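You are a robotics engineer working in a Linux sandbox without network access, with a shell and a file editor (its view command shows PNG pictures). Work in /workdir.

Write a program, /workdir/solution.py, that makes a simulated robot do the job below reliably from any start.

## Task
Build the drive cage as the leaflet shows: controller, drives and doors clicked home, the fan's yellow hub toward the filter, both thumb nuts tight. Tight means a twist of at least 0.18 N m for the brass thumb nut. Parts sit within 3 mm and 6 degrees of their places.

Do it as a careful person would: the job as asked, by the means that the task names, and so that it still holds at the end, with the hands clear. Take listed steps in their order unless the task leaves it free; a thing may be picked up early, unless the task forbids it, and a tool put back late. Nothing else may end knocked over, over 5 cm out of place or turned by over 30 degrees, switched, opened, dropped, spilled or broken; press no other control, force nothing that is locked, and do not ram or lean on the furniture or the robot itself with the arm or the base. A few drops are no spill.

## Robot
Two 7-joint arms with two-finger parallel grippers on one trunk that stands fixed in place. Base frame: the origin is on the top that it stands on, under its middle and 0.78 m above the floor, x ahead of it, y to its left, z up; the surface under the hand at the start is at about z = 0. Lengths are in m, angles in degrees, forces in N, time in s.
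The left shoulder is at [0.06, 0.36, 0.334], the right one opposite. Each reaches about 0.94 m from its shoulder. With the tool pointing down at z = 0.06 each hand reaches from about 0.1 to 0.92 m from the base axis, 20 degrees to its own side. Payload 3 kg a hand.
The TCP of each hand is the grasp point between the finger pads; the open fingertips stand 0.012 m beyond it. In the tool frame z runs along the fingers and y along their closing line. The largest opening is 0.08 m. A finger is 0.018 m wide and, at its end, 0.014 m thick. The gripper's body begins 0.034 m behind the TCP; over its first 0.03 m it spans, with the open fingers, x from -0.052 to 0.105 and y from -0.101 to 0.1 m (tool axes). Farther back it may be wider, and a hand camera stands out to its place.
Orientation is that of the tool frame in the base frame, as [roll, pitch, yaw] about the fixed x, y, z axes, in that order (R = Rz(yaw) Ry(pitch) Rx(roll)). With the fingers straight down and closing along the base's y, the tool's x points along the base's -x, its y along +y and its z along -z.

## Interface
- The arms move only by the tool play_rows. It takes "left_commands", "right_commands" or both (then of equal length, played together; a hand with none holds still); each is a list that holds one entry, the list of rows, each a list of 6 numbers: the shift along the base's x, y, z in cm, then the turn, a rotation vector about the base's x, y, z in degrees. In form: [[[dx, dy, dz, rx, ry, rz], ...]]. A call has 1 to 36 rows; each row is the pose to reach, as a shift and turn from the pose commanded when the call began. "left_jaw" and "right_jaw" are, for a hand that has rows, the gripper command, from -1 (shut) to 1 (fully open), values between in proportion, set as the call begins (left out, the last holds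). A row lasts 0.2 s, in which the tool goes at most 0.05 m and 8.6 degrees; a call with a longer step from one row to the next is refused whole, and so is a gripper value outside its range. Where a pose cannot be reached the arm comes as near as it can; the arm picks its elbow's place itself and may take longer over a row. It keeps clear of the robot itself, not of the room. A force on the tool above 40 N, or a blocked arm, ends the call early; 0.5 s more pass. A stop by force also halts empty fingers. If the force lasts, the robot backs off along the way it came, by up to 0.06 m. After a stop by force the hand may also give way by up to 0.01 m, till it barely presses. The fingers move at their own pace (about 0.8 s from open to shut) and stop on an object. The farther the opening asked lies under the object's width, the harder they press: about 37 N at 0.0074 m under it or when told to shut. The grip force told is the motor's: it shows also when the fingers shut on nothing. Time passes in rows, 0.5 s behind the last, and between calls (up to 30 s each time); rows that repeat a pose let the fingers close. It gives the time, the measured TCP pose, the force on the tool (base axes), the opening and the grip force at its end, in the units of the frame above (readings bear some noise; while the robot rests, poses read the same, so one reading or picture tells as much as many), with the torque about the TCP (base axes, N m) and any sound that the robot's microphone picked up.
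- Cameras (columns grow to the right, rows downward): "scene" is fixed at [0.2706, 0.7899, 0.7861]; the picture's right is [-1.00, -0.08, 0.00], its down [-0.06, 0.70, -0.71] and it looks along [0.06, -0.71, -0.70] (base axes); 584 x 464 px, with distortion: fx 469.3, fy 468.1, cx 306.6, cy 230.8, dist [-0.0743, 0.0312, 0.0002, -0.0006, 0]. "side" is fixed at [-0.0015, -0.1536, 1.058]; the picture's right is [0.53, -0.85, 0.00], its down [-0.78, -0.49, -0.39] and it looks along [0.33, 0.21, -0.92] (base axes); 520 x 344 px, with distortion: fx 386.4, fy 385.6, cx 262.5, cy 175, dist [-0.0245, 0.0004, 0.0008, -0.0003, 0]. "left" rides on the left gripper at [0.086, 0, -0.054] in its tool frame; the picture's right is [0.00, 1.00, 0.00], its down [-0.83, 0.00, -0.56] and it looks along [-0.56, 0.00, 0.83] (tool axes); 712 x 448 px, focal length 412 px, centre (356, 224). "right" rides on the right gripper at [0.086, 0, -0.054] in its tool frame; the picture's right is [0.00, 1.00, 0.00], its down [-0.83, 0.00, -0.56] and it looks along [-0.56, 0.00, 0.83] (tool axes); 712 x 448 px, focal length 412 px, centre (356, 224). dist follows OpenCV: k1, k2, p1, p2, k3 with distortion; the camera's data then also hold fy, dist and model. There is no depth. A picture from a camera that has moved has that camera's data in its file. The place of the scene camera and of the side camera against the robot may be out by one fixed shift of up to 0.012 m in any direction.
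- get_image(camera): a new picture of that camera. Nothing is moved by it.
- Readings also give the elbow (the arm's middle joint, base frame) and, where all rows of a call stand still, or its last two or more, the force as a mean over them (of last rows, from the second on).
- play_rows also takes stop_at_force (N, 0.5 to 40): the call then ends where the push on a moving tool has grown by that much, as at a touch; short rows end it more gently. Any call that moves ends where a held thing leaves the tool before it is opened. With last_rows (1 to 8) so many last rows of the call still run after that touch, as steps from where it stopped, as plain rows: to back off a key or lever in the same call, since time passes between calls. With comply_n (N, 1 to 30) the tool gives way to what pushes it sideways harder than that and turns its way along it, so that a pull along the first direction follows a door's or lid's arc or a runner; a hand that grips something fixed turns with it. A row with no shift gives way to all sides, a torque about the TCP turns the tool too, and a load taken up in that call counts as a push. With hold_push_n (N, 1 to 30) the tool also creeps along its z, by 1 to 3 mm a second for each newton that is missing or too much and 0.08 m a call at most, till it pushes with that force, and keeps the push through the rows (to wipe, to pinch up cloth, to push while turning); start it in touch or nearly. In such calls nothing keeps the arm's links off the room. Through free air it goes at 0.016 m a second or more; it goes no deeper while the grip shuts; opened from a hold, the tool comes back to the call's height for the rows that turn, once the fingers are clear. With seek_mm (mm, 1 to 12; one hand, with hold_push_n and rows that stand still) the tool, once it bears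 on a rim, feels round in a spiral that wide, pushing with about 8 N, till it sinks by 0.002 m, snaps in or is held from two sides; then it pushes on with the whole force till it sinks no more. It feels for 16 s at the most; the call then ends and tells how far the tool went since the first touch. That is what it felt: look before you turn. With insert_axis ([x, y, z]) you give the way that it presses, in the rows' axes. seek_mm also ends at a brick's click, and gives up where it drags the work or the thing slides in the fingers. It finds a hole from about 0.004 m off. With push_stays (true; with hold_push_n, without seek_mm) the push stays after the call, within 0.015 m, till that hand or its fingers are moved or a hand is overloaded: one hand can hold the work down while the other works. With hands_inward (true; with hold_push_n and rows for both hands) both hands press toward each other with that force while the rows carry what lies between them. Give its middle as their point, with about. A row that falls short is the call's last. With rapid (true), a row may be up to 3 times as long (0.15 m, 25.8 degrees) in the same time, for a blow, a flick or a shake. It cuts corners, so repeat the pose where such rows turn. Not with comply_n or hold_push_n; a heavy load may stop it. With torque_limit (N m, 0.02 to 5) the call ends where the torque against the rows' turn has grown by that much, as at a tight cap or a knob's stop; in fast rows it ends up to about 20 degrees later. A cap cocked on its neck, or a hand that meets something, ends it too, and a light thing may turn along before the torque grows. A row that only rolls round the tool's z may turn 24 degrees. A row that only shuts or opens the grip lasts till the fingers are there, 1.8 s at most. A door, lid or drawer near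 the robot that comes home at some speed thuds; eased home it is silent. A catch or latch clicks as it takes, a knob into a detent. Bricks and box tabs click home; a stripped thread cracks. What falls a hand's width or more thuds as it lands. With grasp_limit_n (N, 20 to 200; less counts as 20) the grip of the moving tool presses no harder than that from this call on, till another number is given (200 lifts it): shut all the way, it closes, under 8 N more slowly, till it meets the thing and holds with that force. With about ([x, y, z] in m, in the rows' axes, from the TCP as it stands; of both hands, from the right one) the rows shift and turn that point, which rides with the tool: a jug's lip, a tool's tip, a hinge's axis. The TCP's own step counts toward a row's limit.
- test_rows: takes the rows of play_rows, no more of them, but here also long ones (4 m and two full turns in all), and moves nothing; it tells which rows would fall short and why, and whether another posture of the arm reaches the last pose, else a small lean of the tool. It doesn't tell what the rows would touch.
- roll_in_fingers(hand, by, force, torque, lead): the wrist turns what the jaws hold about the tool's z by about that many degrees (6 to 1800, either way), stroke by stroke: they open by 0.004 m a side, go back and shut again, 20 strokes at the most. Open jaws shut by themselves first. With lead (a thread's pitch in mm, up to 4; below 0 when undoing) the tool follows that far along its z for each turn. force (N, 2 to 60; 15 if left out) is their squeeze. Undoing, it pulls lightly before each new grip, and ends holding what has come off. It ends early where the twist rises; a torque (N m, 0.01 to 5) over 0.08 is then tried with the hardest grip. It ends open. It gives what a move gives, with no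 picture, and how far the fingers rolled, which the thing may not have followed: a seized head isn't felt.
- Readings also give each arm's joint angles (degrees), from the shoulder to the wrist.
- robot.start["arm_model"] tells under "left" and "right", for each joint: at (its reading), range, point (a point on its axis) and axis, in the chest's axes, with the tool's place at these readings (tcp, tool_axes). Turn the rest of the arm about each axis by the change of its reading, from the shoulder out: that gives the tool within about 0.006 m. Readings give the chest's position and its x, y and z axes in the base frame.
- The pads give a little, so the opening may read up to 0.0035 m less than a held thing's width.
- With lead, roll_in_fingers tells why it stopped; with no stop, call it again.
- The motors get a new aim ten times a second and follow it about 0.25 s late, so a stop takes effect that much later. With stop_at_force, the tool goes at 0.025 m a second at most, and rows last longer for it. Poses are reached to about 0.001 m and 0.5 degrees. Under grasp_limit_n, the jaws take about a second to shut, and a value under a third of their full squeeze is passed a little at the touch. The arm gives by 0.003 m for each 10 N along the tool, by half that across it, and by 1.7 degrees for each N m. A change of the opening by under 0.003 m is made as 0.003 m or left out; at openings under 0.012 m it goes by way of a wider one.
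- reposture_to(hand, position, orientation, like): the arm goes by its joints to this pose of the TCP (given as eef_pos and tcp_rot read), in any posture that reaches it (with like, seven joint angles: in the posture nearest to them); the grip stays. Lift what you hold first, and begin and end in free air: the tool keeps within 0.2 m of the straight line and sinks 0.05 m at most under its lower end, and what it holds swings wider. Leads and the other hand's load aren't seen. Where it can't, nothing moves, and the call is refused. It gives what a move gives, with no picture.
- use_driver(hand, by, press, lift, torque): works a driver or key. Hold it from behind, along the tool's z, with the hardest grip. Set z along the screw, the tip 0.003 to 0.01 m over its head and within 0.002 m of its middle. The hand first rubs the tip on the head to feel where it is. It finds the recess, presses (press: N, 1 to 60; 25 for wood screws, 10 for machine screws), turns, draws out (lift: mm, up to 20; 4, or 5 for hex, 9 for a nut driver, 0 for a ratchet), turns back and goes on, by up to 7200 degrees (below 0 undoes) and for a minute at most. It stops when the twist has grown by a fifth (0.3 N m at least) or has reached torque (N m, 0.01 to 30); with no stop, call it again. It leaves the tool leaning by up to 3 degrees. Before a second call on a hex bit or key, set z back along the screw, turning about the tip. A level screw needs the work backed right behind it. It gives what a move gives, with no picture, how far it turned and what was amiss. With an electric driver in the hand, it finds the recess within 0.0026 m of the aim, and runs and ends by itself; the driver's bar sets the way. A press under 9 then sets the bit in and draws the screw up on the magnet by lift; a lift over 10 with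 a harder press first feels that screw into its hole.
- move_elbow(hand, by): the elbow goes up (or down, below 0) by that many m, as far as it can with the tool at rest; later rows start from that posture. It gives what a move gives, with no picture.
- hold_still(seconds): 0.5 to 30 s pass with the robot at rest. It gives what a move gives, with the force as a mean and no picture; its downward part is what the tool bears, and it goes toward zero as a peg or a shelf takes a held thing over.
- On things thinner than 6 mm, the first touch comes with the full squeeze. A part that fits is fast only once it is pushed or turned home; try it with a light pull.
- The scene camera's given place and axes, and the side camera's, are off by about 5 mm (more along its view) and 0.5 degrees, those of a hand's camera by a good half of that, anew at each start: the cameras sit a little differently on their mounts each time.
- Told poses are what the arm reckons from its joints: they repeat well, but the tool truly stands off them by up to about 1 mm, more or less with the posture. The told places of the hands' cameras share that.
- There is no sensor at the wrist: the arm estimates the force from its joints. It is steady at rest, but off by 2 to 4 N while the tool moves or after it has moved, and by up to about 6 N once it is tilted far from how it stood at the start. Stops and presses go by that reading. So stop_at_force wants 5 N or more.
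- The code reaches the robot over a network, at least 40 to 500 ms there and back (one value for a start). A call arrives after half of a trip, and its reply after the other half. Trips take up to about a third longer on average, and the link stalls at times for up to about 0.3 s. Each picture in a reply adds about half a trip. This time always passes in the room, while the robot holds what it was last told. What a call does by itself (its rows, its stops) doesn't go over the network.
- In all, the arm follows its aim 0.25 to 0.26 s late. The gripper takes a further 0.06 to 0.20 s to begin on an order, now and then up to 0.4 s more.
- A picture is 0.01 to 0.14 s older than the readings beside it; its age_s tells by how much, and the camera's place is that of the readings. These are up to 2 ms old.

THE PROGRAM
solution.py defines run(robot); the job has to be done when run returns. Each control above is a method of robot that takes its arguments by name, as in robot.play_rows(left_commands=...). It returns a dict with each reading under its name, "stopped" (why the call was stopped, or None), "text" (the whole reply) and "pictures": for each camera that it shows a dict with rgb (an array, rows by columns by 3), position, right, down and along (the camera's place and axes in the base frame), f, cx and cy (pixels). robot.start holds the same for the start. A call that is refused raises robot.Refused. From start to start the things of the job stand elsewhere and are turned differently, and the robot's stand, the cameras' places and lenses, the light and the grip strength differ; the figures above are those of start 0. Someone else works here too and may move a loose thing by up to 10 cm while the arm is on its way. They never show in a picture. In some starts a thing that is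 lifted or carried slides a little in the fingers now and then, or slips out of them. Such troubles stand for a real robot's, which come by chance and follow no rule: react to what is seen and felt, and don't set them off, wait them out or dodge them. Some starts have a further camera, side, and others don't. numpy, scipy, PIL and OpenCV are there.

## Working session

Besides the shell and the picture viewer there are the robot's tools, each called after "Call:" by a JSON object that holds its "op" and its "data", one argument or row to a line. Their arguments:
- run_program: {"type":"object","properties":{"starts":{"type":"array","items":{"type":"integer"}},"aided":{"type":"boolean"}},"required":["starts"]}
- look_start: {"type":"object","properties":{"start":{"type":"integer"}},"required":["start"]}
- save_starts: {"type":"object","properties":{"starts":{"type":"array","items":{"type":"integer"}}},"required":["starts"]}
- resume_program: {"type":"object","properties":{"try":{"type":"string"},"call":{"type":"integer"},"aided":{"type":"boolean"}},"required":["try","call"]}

Start 0 reads:
t: 0.0
left_eef_pos: [0.5435, 0.2098, 0.342]
left_tcp_rot: [180.0, 0.0, 180.0]
left_force: [0.0, 0.0, 0.0]
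left_torque: [0.0, 0.0, 0.0]
left_finger_gap: 0.08
left_grasp_force: 0.1
left_joint angles: [12.1, -7.5, 5.0, 125.6, 0.7, 61.8, 16.7]
left_elbow: [0.0981, 0.3441, 0.658]
right_eef_pos: [0.5539, -0.184, 0.3156]
right_tcp_rot: [180.0, 0.0, -180.0]
right_force: [0.0, 0.0, 0.0]
right_torque: [0.0, 0.0, 0.0]
right_finger_gap: 0.08
right_grasp_force: 0.0
right_joint angles: [13.8, -2.9, 5.8, 124.6, 0.3, 58.3, 19.4]
right_elbow: [0.122, -0.3359, 0.654]
chest position: [0.0001, 0.0001, 0.3341]
chest axes: [[1.0, -0.0002, 0.0], [0.0002, 1.0, 0.0], [0.0, 0.0, 1.0]]
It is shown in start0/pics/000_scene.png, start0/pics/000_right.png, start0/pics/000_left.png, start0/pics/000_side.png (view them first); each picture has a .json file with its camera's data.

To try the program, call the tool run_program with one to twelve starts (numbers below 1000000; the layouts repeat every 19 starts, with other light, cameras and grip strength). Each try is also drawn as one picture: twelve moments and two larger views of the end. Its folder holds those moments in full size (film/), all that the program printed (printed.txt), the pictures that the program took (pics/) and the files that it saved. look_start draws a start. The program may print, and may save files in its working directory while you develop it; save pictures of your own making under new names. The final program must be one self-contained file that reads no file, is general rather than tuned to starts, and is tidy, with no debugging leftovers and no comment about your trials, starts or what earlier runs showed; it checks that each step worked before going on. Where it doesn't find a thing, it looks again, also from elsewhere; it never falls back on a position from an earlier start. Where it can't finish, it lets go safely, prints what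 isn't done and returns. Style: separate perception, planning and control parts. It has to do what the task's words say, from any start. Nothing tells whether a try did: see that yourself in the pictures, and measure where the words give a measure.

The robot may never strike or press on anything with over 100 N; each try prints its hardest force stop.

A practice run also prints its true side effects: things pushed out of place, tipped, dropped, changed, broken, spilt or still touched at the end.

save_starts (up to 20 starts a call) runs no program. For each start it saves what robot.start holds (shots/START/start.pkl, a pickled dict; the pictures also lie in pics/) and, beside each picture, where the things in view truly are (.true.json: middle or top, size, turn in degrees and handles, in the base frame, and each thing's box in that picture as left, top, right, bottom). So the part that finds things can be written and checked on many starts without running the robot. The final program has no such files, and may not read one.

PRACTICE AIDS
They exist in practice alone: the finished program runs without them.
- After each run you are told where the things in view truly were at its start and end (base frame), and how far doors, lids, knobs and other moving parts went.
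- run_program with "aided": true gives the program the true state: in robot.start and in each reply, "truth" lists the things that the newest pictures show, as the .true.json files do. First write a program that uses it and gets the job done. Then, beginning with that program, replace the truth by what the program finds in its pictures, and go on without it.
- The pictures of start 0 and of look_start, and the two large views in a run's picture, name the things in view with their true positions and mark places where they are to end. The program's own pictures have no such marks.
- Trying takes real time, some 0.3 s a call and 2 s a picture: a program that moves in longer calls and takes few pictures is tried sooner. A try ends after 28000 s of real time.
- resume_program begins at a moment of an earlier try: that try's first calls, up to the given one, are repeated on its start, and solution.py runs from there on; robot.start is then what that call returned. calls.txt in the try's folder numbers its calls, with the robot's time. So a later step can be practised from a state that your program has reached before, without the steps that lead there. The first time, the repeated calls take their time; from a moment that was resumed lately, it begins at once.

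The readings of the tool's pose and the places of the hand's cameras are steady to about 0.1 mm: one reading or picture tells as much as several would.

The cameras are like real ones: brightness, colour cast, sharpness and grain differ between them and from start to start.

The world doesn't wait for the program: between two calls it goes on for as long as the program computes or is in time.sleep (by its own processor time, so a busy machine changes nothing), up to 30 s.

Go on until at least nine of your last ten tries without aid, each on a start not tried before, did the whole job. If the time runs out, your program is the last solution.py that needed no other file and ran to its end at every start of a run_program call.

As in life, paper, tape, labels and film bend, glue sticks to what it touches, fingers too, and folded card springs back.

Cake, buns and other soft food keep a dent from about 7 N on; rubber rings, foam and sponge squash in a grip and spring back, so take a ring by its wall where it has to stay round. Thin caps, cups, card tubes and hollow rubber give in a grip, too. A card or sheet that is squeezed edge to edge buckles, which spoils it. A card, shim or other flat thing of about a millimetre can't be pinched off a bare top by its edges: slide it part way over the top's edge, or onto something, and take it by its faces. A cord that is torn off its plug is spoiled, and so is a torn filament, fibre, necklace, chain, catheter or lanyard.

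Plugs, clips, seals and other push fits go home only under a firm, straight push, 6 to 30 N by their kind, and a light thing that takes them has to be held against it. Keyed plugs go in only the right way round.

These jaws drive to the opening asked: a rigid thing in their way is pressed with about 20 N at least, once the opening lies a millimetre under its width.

```bash
cd /workdir; ls -laR . | head -60; nproc; free -g; python3 -c "import cv2, numpy, scipy; print(cv2.__version__, numpy.__version__, scipy.__version__)"; python3 --version
```

```text
.:
total 16
drwxr-xr-x  4 agent agent 4096 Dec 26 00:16 .
drwxr-xr-x 22 root  root  4096 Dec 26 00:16 ..
drwxr-xr-x  2 agent agent 4096 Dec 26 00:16 pics
drwxr-xr-x  3 agent agent 4096 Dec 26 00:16 start0

./pics:
total 8
drwxr-xr-x 2 agent agent 4096 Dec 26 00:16 .
drwxr-xr-x 4 agent agent 4096 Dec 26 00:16 ..

./start0:
total 12
drwxr-xr-x 3 agent agent 4096 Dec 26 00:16 .
drwxr-xr-x 4 agent agent 4096 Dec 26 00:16 ..
drwxr-xr-x 2 agent agent 4096 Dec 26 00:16 pics

./start0/pics:
total 1584
drwxr-xr-x 2 agent agent   4096 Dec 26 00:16 .
drwxr-xr-x 3 agent agent   4096 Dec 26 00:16 ..
-rw-r--r-- 1 agent agent    193 Jan  1  1970 000_left.json
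-rw-r--r-- 1 agent agent 480229 Jan  1  1970 000_left.png
-rw-r--r-- 1 agent agent    194 Jan  1  1970 000_right.json
-rw-r--r-- 1 agent agent 469678 Jan  1  1970 000_right.png
-rw-r--r-- 1 agent agent    277 Jan  1  1970 000_scene.json
-rw-r--r-- 1 agent agent 358181 Jan  1  1970 000_scene.png
-rw-r--r-- 1 agent agent    278 Jan  1  1970 000_side.json
-rw-r--r-- 1 agent agent 281460 Jan  1  1970 000_side.png
2
               total        used        free      shared  buff/cache   available
Mem:               3           0           3           0           0           3
Swap:              0           0           0
4.12.0 2.3.5 1.16.1
Python 3.13.15
```

View /workdir/start0/pics/000_scene.png

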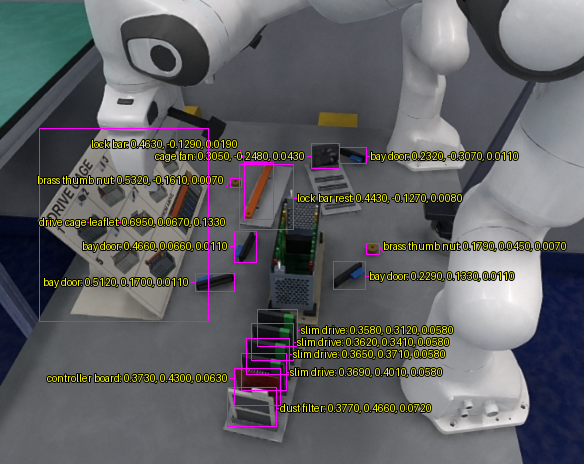

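View /workdir/start0/pics/000_right.png

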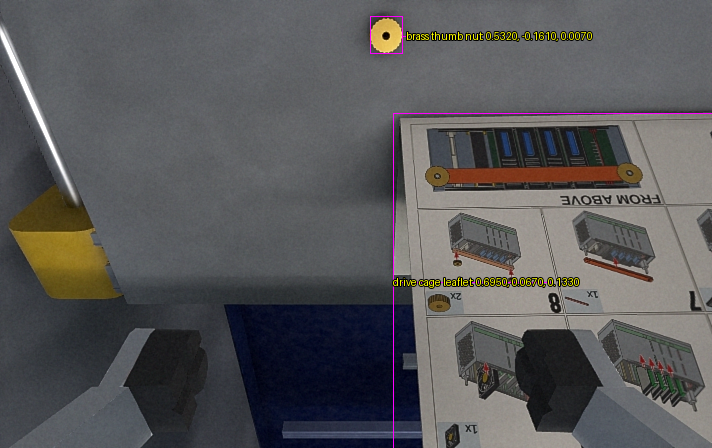

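View /workdir/start0/pics/000_left.png

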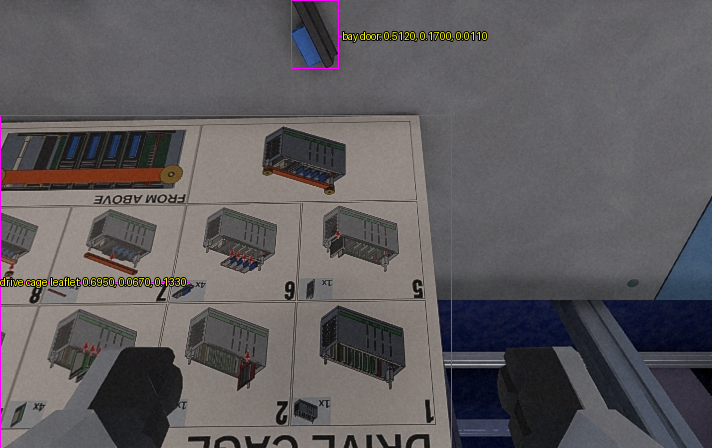

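View /workdir/start0/pics/000_side.png

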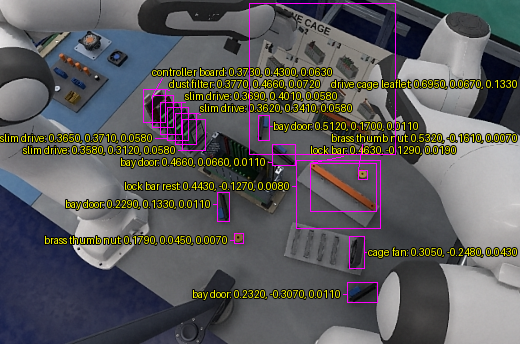

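Call:
{"op": "save_starts", "data": {
  "starts": [0,1,2,3,4,5,6,7,8,9,10,11,12,13,14,15,16,17,18]
}}

```text
shots/0: start.pkl, pics/000_scene.true.json, pics/000_right.true.json, pics/000_left.true.json, pics/000_side.true.json
shots/1: start.pkl, pics/000_scene.true.json, pics/000_right.true.json, pics/000_left.true.json, pics/000_side.true.json
shots/2: start.pkl, pics/000_scene.true.json, pics/000_right.true.json, pics/000_left.true.json, pics/000_side.true.json
shots/3: start.pkl, pics/000_scene.true.json, pics/000_right.true.json, pics/000_left.true.json, pics/000_side.true.json
shots/4: start.pkl, pics/000_scene.true.json, pics/000_right.true.json, pics/000_left.true.json, pics/000_side.true.json
shots/5: start.pkl, pics/000_scene.true.json, pics/000_right.true.json, pics/000_left.true.json, pics/000_side.true.json
shots/6: start.pkl, pics/000_scene.true.json, pics/000_right.true.json, pics/000_left.true.json, pics/000_side.true.json
shots/7: start.pkl, pics/000_scene.true.json, pics/000_right.true.json, pics/000_left.true.json, pics/000_side.true.json
shots/8: start.pkl, pics/000_scene.true.json, pics/000_right.true.json, pics/000_left.true.json, pics/000_side.true.json
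shots/9: start.pkl, pics/000_scene.true.json, pics/000_right.true.json, pics/000_left.true.json, pics/000_side.true.json
shots/10: start.pkl, pics/000_scene.true.json, pics/000_right.true.json, pics/000_left.true.json, pics/000_side.true.json
shots/11: start.pkl, pics/000_scene.true.json, pics/000_right.true.json, pics/000_left.true.json, pics/000_side.true.json
shots/12: start.pkl, pics/000_scene.true.json, pics/000_right.true.json, pics/000_left.true.json, pics/000_side.true.json
shots/13: start.pkl, pics/000_scene.true.json, pics/000_right.true.json, pics/000_left.true.json, pics/000_side.true.json
shots/14: start.pkl, pics/000_scene.true.json, pics/000_right.true.json, pics/000_left.true.json, pics/000_side.true.json
shots/15: start.pkl, pics/000_scene.true.json, pics/000_right.true.json, pics/000_left.true.json, pics/000_side.true.json
shots/16: start.pkl, pics/000_scene.true.json, pics/000_right.true.json, pics/000_left.true.json, pics/000_side.true.json
shots/17: start.pkl, pics/000_scene.true.json, pics/000_right.true.json, pics/000_left.true.json, pics/000_side.true.json
shots/18: start.pkl, pics/000_scene.true.json, pics/000_right.true.json, pics/000_left.true.json, pics/000_side.true.json
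```

```bash
cd /workdir; cat start0/pics/*.json; pip list 2>/dev/null | head -50
```

```text
{"position": [0.4572, 0.21, 0.3976], "right": [0.0012, 1.0, 0.0025], "down": [0.8269, -0.0024, 0.5624], "along": [0.5624, 0.0014, -0.8269], "f": 411.9, "cx": 356.0, "cy": 224.0, "age_s": 0.026}{"position": [0.4675, -0.1822, 0.37], "right": [0.0012, 1.0, 0.0022], "down": [0.8265, -0.0023, 0.5629], "along": [0.5629, 0.0012, -0.8265], "f": 411.9, "cx": 356.0, "cy": 224.0, "age_s": 0.031}{"position": [0.2706, 0.7899, 0.7861], "right": [-0.9967, -0.0817, 0.0], "down": [-0.0573, 0.699, -0.7128], "along": [0.0582, -0.7104, -0.7013], "f": 469.3, "cx": 306.6, "cy": 230.8, "fy": 468.1, "dist": [-0.0743, 0.0312, 0.0002, -0.0006, 0], "model": "radial", "age_s": 0.072}{"position": [-0.0015, -0.1536, 1.058], "right": [0.5309, -0.8475, 0.0], "down": [-0.7787, -0.4878, -0.3945], "along": [0.3343, 0.2094, -0.9189], "f": 386.4, "cx": 262.5, "cy": 175.0, "fy": 385.6, "dist": [-0.0245, 0.0004, 0.0008, -0.0003, 0], "model": "radial", "age_s": 0.067}
```

```bash
cd /workdir; ls shots/0 shots/0/pics; python3 - <<'E'
import json,pickle
for c in ['scene','side','left','right']:
    d=json.load(open(f'shots/0/pics/000_{c}.true.json'))
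    print(c)
    if isinstance(d,dict):
        for k,v in d.items():
            if isinstance(v,list):
                for e in v: print('  ',k,e)
            else: print(k,v)
    else:
        for e in d: print('  ',e)
s=pickle.load(open('shots/0/start.pkl','rb'))
for k,v in s.items():
    if k=='pictures':
        for c,p in v.items(): print(c,{a:(b if a!='rgb' else b.shape) for a,b in p.items()})
    else: print(k,v)
E
```

```text
shots/0:
pics
start.pkl

shots/0/pics:
000_left.json
000_left.png
000_left.true.json
000_right.json
000_right.png
000_right.true.json
000_scene.json
000_scene.png
000_scene.true.json
000_side.json
000_side.png
000_side.true.json
scene
time_s 0.0
   things {'name': 'cage fan', 'centre': [0.305, -0.248, 0.043], 'size': [0.015, 0.07, 0.07], 'yaw': -73.0, 'tilt': 0, 'foot_top_z': [0.008, 0.078], 'box': [311, 143, 339, 168]}
   things {'name': 'dust filter', 'centre': [0.377, 0.466, 0.072], 'size': [0.005, 0.07, 0.128], 'yaw': -97.0, 'tilt': 0, 'foot_top_z': [0.008, 0.136], 'box': [227, 387, 276, 426]}
   things {'name': 'lock bar', 'centre': [0.463, -0.129, 0.019], 'size': [0.22, 0.018, 0.008], 'yaw': -96.0, 'tilt': 0, 'foot_top_z': [0.015, 0.023], 'box': [244, 162, 273, 219]}
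   things {'name': 'slim drive', 'centre': [0.358, 0.312, 0.058], 'size': [0.007, 0.07, 0.1], 'yaw': -97.0, 'tilt': 0, 'foot_top_z': [0.008, 0.108], 'box': [257, 309, 297, 346]}
   things {'name': 'slim drive', 'centre': [0.362, 0.341, 0.058], 'size': [0.007, 0.07, 0.1], 'yaw': -97.0, 'tilt': 0, 'foot_top_z': [0.008, 0.108], 'box': [251, 323, 293, 360]}
   things {'name': 'slim drive', 'centre': [0.365, 0.371, 0.058], 'size': [0.007, 0.07, 0.1], 'yaw': -97.0, 'tilt': 0, 'foot_top_z': [0.008, 0.108], 'box': [246, 338, 289, 374]}
   things {'name': 'slim drive', 'centre': [0.369, 0.401, 0.058], 'size': [0.007, 0.07, 0.1], 'yaw': -97.0, 'tilt': 0, 'foot_top_z': [0.008, 0.108], 'box': [241, 353, 286, 390]}
   things {'name': 'bay door', 'centre': [0.512, 0.17, 0.011], 'size': [0.022, 0.08, 0.029], 'yaw': -63.0, 'tilt': 90, 'foot_top_z': [0.0, 0.022], 'box': [195, 273, 234, 291]}
   things {'name': 'bay door', 'centre': [0.229, 0.133, 0.011], 'size': [0.022, 0.08, 0.029], 'yaw': 138.0, 'tilt': 90, 'foot_top_z': [0.0, 0.022], 'box': [333, 261, 365, 289]}
   things {'name': 'bay door', 'centre': [0.232, -0.307, 0.011], 'size': [0.022, 0.08, 0.029], 'yaw': 63.0, 'tilt': 90, 'foot_top_z': [0.0, 0.022], 'box': [339, 147, 366, 163]}
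   things {'name': 'bay door', 'centre': [0.466, 0.066, 0.011], 'size': [0.022, 0.08, 0.029], 'yaw': -8.0, 'tilt': 90, 'foot_top_z': [0.0, 0.022], 'box': [234, 231, 256, 262]}
   things {'name': 'brass thumb nut', 'centre': [0.179, 0.045, 0.007], 'size': [0.026, 0.026, 0.013], 'yaw': -82.0, 'tilt': 0, 'foot_top_z': [0.0, 0.013], 'box': [366, 243, 379, 254]}
   things {'name': 'brass thumb nut', 'centre': [0.532, -0.161, 0.007], 'size': [0.026, 0.026, 0.013], 'yaw': -49.0, 'tilt': 0, 'foot_top_z': [0.0, 0.013], 'box': [230, 178, 241, 187]}
   things {'name': 'controller board', 'centre': [0.373, 0.43, 0.063], 'size': [0.008, 0.07, 0.11], 'yaw': -97.0, 'tilt': 1, 'foot_top_z': [0.008, 0.118], 'box': [234, 368, 280, 405]}
   things {'name': 'drive cage leaflet', 'centre': [0.695, 0.067, 0.133], 'size': [0.42, 0.193, 0.265], 'yaw': -89.0, 'tilt': 0, 'foot_top_z': [0.0, 0.265], 'box': [39, 128, 208, 321]}
   things {'name': 'lock bar rest', 'centre': [0.443, -0.127, 0.008], 'size': [0.24, 0.08, 0.015], 'yaw': -96.0, 'tilt': 0, 'foot_top_z': [0.0, 0.015], 'box': [239, 164, 293, 229]}
side
time_s 0.0
   things {'name': 'cage fan', 'centre': [0.305, -0.248, 0.043], 'size': [0.015, 0.07, 0.07], 'yaw': -73.0, 'tilt': 0, 'foot_top_z': [0.008, 0.078], 'box': [349, 236, 364, 268]}
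   things {'name': 'dust filter', 'centre': [0.377, 0.466, 0.072], 'size': [0.005, 0.07, 0.128], 'yaw': -97.0, 'tilt': 0, 'foot_top_z': [0.008, 0.136], 'box': [143, 89, 165, 122]}
   things {'name': 'lock bar', 'centre': [0.463, -0.129, 0.019], 'size': [0.22, 0.018, 0.008], 'yaw': -96.0, 'tilt': 0, 'foot_top_z': [0.015, 0.023], 'box': [310, 163, 376, 211]}
   things {'name': 'slim drive', 'centre': [0.358, 0.312, 0.058], 'size': [0.007, 0.07, 0.1], 'yaw': -97.0, 'tilt': 0, 'foot_top_z': [0.008, 0.108], 'box': [182, 119, 205, 150]}
   things {'name': 'slim drive', 'centre': [0.362, 0.341, 0.058], 'size': [0.007, 0.07, 0.1], 'yaw': -97.0, 'tilt': 0, 'foot_top_z': [0.008, 0.108], 'box': [175, 113, 196, 144]}
   things {'name': 'slim drive', 'centre': [0.365, 0.371, 0.058], 'size': [0.007, 0.07, 0.1], 'yaw': -97.0, 'tilt': 0, 'foot_top_z': [0.008, 0.108], 'box': [167, 107, 188, 140]}
   things {'name': 'slim drive', 'centre': [0.369, 0.401, 0.058], 'size': [0.007, 0.07, 0.1], 'yaw': -97.0, 'tilt': 0, 'foot_top_z': [0.008, 0.108], 'box': [160, 102, 181, 134]}
   things {'name': 'bay door', 'centre': [0.512, 0.17, 0.011], 'size': [0.022, 0.08, 0.029], 'yaw': -63.0, 'tilt': 90, 'foot_top_z': [0.0, 0.022], 'box': [258, 115, 269, 140]}
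   things {'name': 'bay door', 'centre': [0.229, 0.133, 0.011], 'size': [0.022, 0.08, 0.029], 'yaw': 138.0, 'tilt': 90, 'foot_top_z': [0.0, 0.022], 'box': [217, 192, 229, 221]}
   things {'name': 'bay door', 'centre': [0.232, -0.307, 0.011], 'size': [0.022, 0.08, 0.029], 'yaw': 63.0, 'tilt': 90, 'foot_top_z': [0.0, 0.022], 'box': [347, 282, 377, 302]}
   things {'name': 'bay door', 'centre': [0.466, 0.066, 0.011], 'size': [0.022, 0.08, 0.029], 'yaw': -8.0, 'tilt': 90, 'foot_top_z': [0.0, 0.022], 'box': [272, 144, 295, 165]}
   things {'name': 'brass thumb nut', 'centre': [0.179, 0.045, 0.007], 'size': [0.026, 0.026, 0.013], 'yaw': -82.0, 'tilt': 0, 'foot_top_z': [0.0, 0.013], 'box': [234, 233, 243, 243]}
   things {'name': 'brass thumb nut', 'centre': [0.532, -0.161, 0.007], 'size': [0.026, 0.026, 0.013], 'yaw': -49.0, 'tilt': 0, 'foot_top_z': [0.0, 0.013], 'box': [358, 170, 367, 179]}
   things {'name': 'controller board', 'centre': [0.373, 0.43, 0.063], 'size': [0.008, 0.07, 0.11], 'yaw': -97.0, 'tilt': 1, 'foot_top_z': [0.008, 0.118], 'box': [152, 95, 173, 127]}
   things {'name': 'drive cage leaflet', 'centre': [0.695, 0.067, 0.133], 'size': [0.42, 0.193, 0.265], 'yaw': -89.0, 'tilt': 0, 'foot_top_z': [0.0, 0.265], 'box': [249, 3, 395, 154]}
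   things {'name': 'lock bar rest', 'centre': [0.443, -0.127, 0.008], 'size': [0.24, 0.08, 0.015], 'yaw': -96.0, 'tilt': 0, 'foot_top_z': [0.0, 0.015], 'box': [296, 160, 380, 228]}
left
time_s 0.0
   things {'name': 'cage fan', 'centre': [0.305, -0.248, 0.043], 'size': [0.015, 0.07, 0.07], 'yaw': -73.0, 'tilt': 0, 'foot_top_z': [0.008, 0.078]}
   things {'name': 'dust filter', 'centre': [0.377, 0.466, 0.072], 'size': [0.005, 0.07, 0.128], 'yaw': -97.0, 'tilt': 0, 'foot_top_z': [0.008, 0.136]}
   things {'name': 'lock bar', 'centre': [0.463, -0.129, 0.019], 'size': [0.22, 0.018, 0.008], 'yaw': -96.0, 'tilt': 0, 'foot_top_z': [0.015, 0.023]}
   things {'name': 'slim drive', 'centre': [0.358, 0.312, 0.058], 'size': [0.007, 0.07, 0.1], 'yaw': -97.0, 'tilt': 0, 'foot_top_z': [0.008, 0.108]}
   things {'name': 'slim drive', 'centre': [0.362, 0.341, 0.058], 'size': [0.007, 0.07, 0.1], 'yaw': -97.0, 'tilt': 0, 'foot_top_z': [0.008, 0.108]}
   things {'name': 'slim drive', 'centre': [0.365, 0.371, 0.058], 'size': [0.007, 0.07, 0.1], 'yaw': -97.0, 'tilt': 0, 'foot_top_z': [0.008, 0.108]}
   things {'name': 'slim drive', 'centre': [0.369, 0.401, 0.058], 'size': [0.007, 0.07, 0.1], 'yaw': -97.0, 'tilt': 0, 'foot_top_z': [0.008, 0.108]}
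   things {'name': 'bay door', 'centre': [0.512, 0.17, 0.011], 'size': [0.022, 0.08, 0.029], 'yaw': -63.0, 'tilt': 90, 'foot_top_z': [0.0, 0.022], 'box': [291, 0, 338, 68]}
   things {'name': 'bay door', 'centre': [0.229, 0.133, 0.011], 'size': [0.022, 0.08, 0.029], 'yaw': 138.0, 'tilt': 90, 'foot_top_z': [0.0, 0.022]}
   things {'name': 'bay door', 'centre': [0.232, -0.307, 0.011], 'size': [0.022, 0.08, 0.029], 'yaw': 63.0, 'tilt': 90, 'foot_top_z': [0.0, 0.022]}
   things {'name': 'bay door', 'centre': [0.466, 0.066, 0.011], 'size': [0.022, 0.08, 0.029], 'yaw': -8.0, 'tilt': 90, 'foot_top_z': [0.0, 0.022]}
   things {'name': 'brass thumb nut', 'centre': [0.179, 0.045, 0.007], 'size': [0.026, 0.026, 0.013], 'yaw': -82.0, 'tilt': 0, 'foot_top_z': [0.0, 0.013]}
   things {'name': 'brass thumb nut', 'centre': [0.532, -0.161, 0.007], 'size': [0.026, 0.026, 0.013], 'yaw': -49.0, 'tilt': 0, 'foot_top_z': [0.0, 0.013]}
   things {'name': 'controller board', 'centre': [0.373, 0.43, 0.063], 'size': [0.008, 0.07, 0.11], 'yaw': -97.0, 'tilt': 1, 'foot_top_z': [0.008, 0.118]}
   things {'name': 'drive cage leaflet', 'centre': [0.695, 0.067, 0.133], 'size': [0.42, 0.193, 0.265], 'yaw': -89.0, 'tilt': 0, 'foot_top_z': [0.0, 0.265], 'box': [0, 115, 451, 448]}
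   things {'name': 'lock bar rest', 'centre': [0.443, -0.127, 0.008], 'size': [0.24, 0.08, 0.015], 'yaw': -96.0, 'tilt': 0, 'foot_top_z': [0.0, 0.015]}
right
time_s 0.0
   things {'name': 'cage fan', 'centre': [0.305, -0.248, 0.043], 'size': [0.015, 0.07, 0.07], 'yaw': -73.0, 'tilt': 0, 'foot_top_z': [0.008, 0.078]}
   things {'name': 'dust filter', 'centre': [0.377, 0.466, 0.072], 'size': [0.005, 0.07, 0.128], 'yaw': -97.0, 'tilt': 0, 'foot_top_z': [0.008, 0.136]}
   things {'name': 'lock bar', 'centre': [0.463, -0.129, 0.019], 'size': [0.22, 0.018, 0.008], 'yaw': -96.0, 'tilt': 0, 'foot_top_z': [0.015, 0.023]}
   things {'name': 'slim drive', 'centre': [0.358, 0.312, 0.058], 'size': [0.007, 0.07, 0.1], 'yaw': -97.0, 'tilt': 0, 'foot_top_z': [0.008, 0.108]}
   things {'name': 'slim drive', 'centre': [0.362, 0.341, 0.058], 'size': [0.007, 0.07, 0.1], 'yaw': -97.0, 'tilt': 0, 'foot_top_z': [0.008, 0.108]}
   things {'name': 'slim drive', 'centre': [0.365, 0.371, 0.058], 'size': [0.007, 0.07, 0.1], 'yaw': -97.0, 'tilt': 0, 'foot_top_z': [0.008, 0.108]}
   things {'name': 'slim drive', 'centre': [0.369, 0.401, 0.058], 'size': [0.007, 0.07, 0.1], 'yaw': -97.0, 'tilt': 0, 'foot_top_z': [0.008, 0.108]}
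   things {'name': 'bay door', 'centre': [0.512, 0.17, 0.011], 'size': [0.022, 0.08, 0.029], 'yaw': -63.0, 'tilt': 90, 'foot_top_z': [0.0, 0.022]}
   things {'name': 'bay door', 'centre': [0.229, 0.133, 0.011], 'size': [0.022, 0.08, 0.029], 'yaw': 138.0, 'tilt': 90, 'foot_top_z': [0.0, 0.022]}
   things {'name': 'bay door', 'centre': [0.232, -0.307, 0.011], 'size': [0.022, 0.08, 0.029], 'yaw': 63.0, 'tilt': 90, 'foot_top_z': [0.0, 0.022]}
   things {'name': 'bay door', 'centre': [0.466, 0.066, 0.011], 'size': [0.022, 0.08, 0.029], 'yaw': -8.0, 'tilt': 90, 'foot_top_z': [0.0, 0.022]}
   things {'name': 'brass thumb nut', 'centre': [0.179, 0.045, 0.007], 'size': [0.026, 0.026, 0.013], 'yaw': -82.0, 'tilt': 0, 'foot_top_z': [0.0, 0.013]}
   things {'name': 'brass thumb nut', 'centre': [0.532, -0.161, 0.007], 'size': [0.026, 0.026, 0.013], 'yaw': -49.0, 'tilt': 0, 'foot_top_z': [0.0, 0.013], 'box': [370, 16, 402, 53]}
   things {'name': 'controller board', 'centre': [0.373, 0.43, 0.063], 'size': [0.008, 0.07, 0.11], 'yaw': -97.0, 'tilt': 1, 'foot_top_z': [0.008, 0.118]}
   things {'name': 'drive cage leaflet', 'centre': [0.695, 0.067, 0.133], 'size': [0.42, 0.193, 0.265], 'yaw': -89.0, 'tilt': 0, 'foot_top_z': [0.0, 0.265], 'box': [393, 113, 712, 448]}
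   things {'name': 'lock bar rest', 'centre': [0.443, -0.127, 0.008], 'size': [0.24, 0.08, 0.015], 'yaw': -96.0, 'tilt': 0, 'foot_top_z': [0.0, 0.015]}
stopped None
text t: 0.0
left_eef_pos: [0.5435, 0.2098, 0.342]
left_tcp_rot: [180.0, 0.0, 180.0]
left_force: [0.0, 0.0, 0.0]
left_torque: [0.0, 0.0, 0.0]
left_finger_gap: 0.08
left_grasp_force: 0.1
left_joint angles: [12.1, -7.5, 5.0, 125.6, 0.7, 61.8, 16.7]
left_elbow: [0.0981, 0.3441, 0.658]
right_eef_pos: [0.5539, -0.184, 0.3156]
right_tcp_rot: [180.0, 0.0, -180.0]
right_force: [0.0, 0.0, 0.0]
right_torque: [0.0, 0.0, 0.0]
right_finger_gap: 0.08
right_grasp_force: 0.0
right_joint angles: [13.8, -2.9, 5.8, 124.6, 0.3, 58.3, 19.4]
right_elbow: [0.122, -0.3359, 0.654]
chest position: [0.0001, 0.0001, 0.3341]
chest axes: [[1.0, -0.0002, 0.0], [0.0002, 1.0, 0.0], [0.0, 0.0, 1.0]]
t 0.0
left_eef_pos [0.5435, 0.2098, 0.342]
left_tcp_rot [180.0, 0.0, 180.0]
left_force [0.0, 0.0, 0.0]
left_torque [0.0, 0.0, 0.0]
left_finger_gap 0.08
left_grasp_force 0.1
left_joint angles [12.1, -7.5, 5.0, 125.6, 0.7, 61.8, 16.7]
left_elbow [0.0981, 0.3441, 0.658]
right_eef_pos [0.5539, -0.184, 0.3156]
right_tcp_rot [180.0, 0.0, -180.0]
right_force [0.0, 0.0, 0.0]
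right_torque [0.0, 0.0, 0.0]
right_finger_gap 0.08
right_grasp_force 0.0
right_joint angles [13.8, -2.9, 5.8, 124.6, 0.3, 58.3, 19.4]
right_elbow [0.122, -0.3359, 0.654]
chest position [0.0001, 0.0001, 0.3341]
chest axes [[1.0, -0.0002, 0.0], [0.0002, 1.0, 0.0], [0.0, 0.0, 1.0]]
scene {'position': array([0.2706, 0.7899, 0.7861]), 'right': array([-0.9967, -0.0817,  0.    ]), 'down': array([-0.0573,  0.699 , -0.7128]), 'along': array([ 0.0582, -0.7104, -0.7013]), 'f': 469.3, 'cx': 306.6, 'cy': 230.8, 'fy': 468.1, 'dist': array([-0.0743,  0.0312,  0.0002, -0.0006,  0.    ]), 'model': 'radial', 'age_s': 0.072, 'rgb': (464, 584, 3)}
right {'position': array([ 0.4675, -0.1822,  0.37  ]), 'right': array([0.0012, 1.    , 0.0022]), 'down': array([ 0.8265, -0.0023,  0.5629]), 'along': array([ 0.5629,  0.0012, -0.8265]), 'f': 411.9, 'cx': 356.0, 'cy': 224.0, 'age_s': 0.031, 'rgb': (448, 712, 3)}
left {'position': array([0.4572, 0.21  , 0.3976]), 'right': array([0.0012, 1.    , 0.0025]), 'down': array([ 0.8269, -0.0024,  0.5624]), 'along': array([ 0.5624,  0.0014, -0.8269]), 'f': 411.9, 'cx': 356.0, 'cy': 224.0, 'age_s': 0.026, 'rgb': (448, 712, 3)}
side {'position': array([-0.0015, -0.1536,  1.058 ]), 'right': array([ 0.5309, -0.8475,  0.    ]), 'down': array([-0.7787, -0.4878, -0.3945]), 'along': array([ 0.3343,  0.2094, -0.9189]), 'f': 386.4, 'cx': 262.5, 'cy': 175.0, 'fy': 385.6, 'dist': array([-0.0245,  0.0004,  0.0008, -0.0003,  0.    ]), 'model': 'radial', 'age_s': 0.067, 'rgb': (344, 520, 3)}
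arm_model {'left': {'at': [12.07, -7.45, 5.0, 125.63, 0.74, 61.81, 16.67], 'range': [[-164.0, 164.0], [-99.0, 99.0], [-164.0, 164.0], [6.0, 174.0], [-164.0, 164.0], [-33.0, 179.0], [-209.0, 119.0]], 'point': [[0.06, 0.36, 0.0], [0.06, 0.36, 0.0], [0.0199, 0.3686, 0.3134], [0.0981, 0.3445, 0.324], [0.4593, 0.2352, 0.2152], [0.4593, 0.2352, 0.2152], [0.5436, 0.2099, 0.1082]], 'axis': [[0.0, 0.0, -1.0], [0.2091, 0.9779, 0.0], [0.1268, -0.0271, -0.9916], [0.2928, 0.9561, 0.0113], [-0.8441, 0.2529, 0.4727], [0.2869, 0.9579, -0.0001], [0.0004, 0.0, 1.0]], 'slides': [False, False, False, False, False, False, False], 'tcp': [0.5435, 0.2099, 0.0082], 'tool_axes': [[-1.0, 0.0001, 0.0004], [0.0001, 1.0, 0.0], [-0.0004, 0.0, -1.0]]}, 'right': {'at': [13.76, -2.92, 5.81, 124.56, 0.34, 58.34, 19.36], 'range': [[-164.0, 164.0], [-99.0, 99.0], [-164.0, 164.0], [6.0, 174.0], [-164.0, 164.0], [-33.0, 179.0], [-209.0, 119.0]], 'point': [[0.06, -0.36, 0.0], [0.06, -0.36, 0.0], [0.0444, -0.3638, 0.3156], [0.122, -0.3362, 0.3198], [0.471, -0.213, 0.1885], [0.471, -0.213, 0.1885], [0.5541, -0.1838, 0.0815]], 'axis': [[0.0, 0.0, 1.0], [-0.2378, 0.9713, 0.0], [-0.0495, -0.0121, 0.9987], [-0.3347, 0.9423, -0.0052], [0.803, 0.2824, -0.5249], [-0.3318, 0.9434, -0.0001], [0.0001, -0.0001, -1.0]], 'slides': [False, False, False, False, False, False, False], 'tcp': [0.5541, -0.1838, -0.0185], 'tool_axes': [[-1.0, -0.0003, -0.0001], [-0.0003, 1.0, -0.0001], [0.0001, -0.0001, -1.0]]}}
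```

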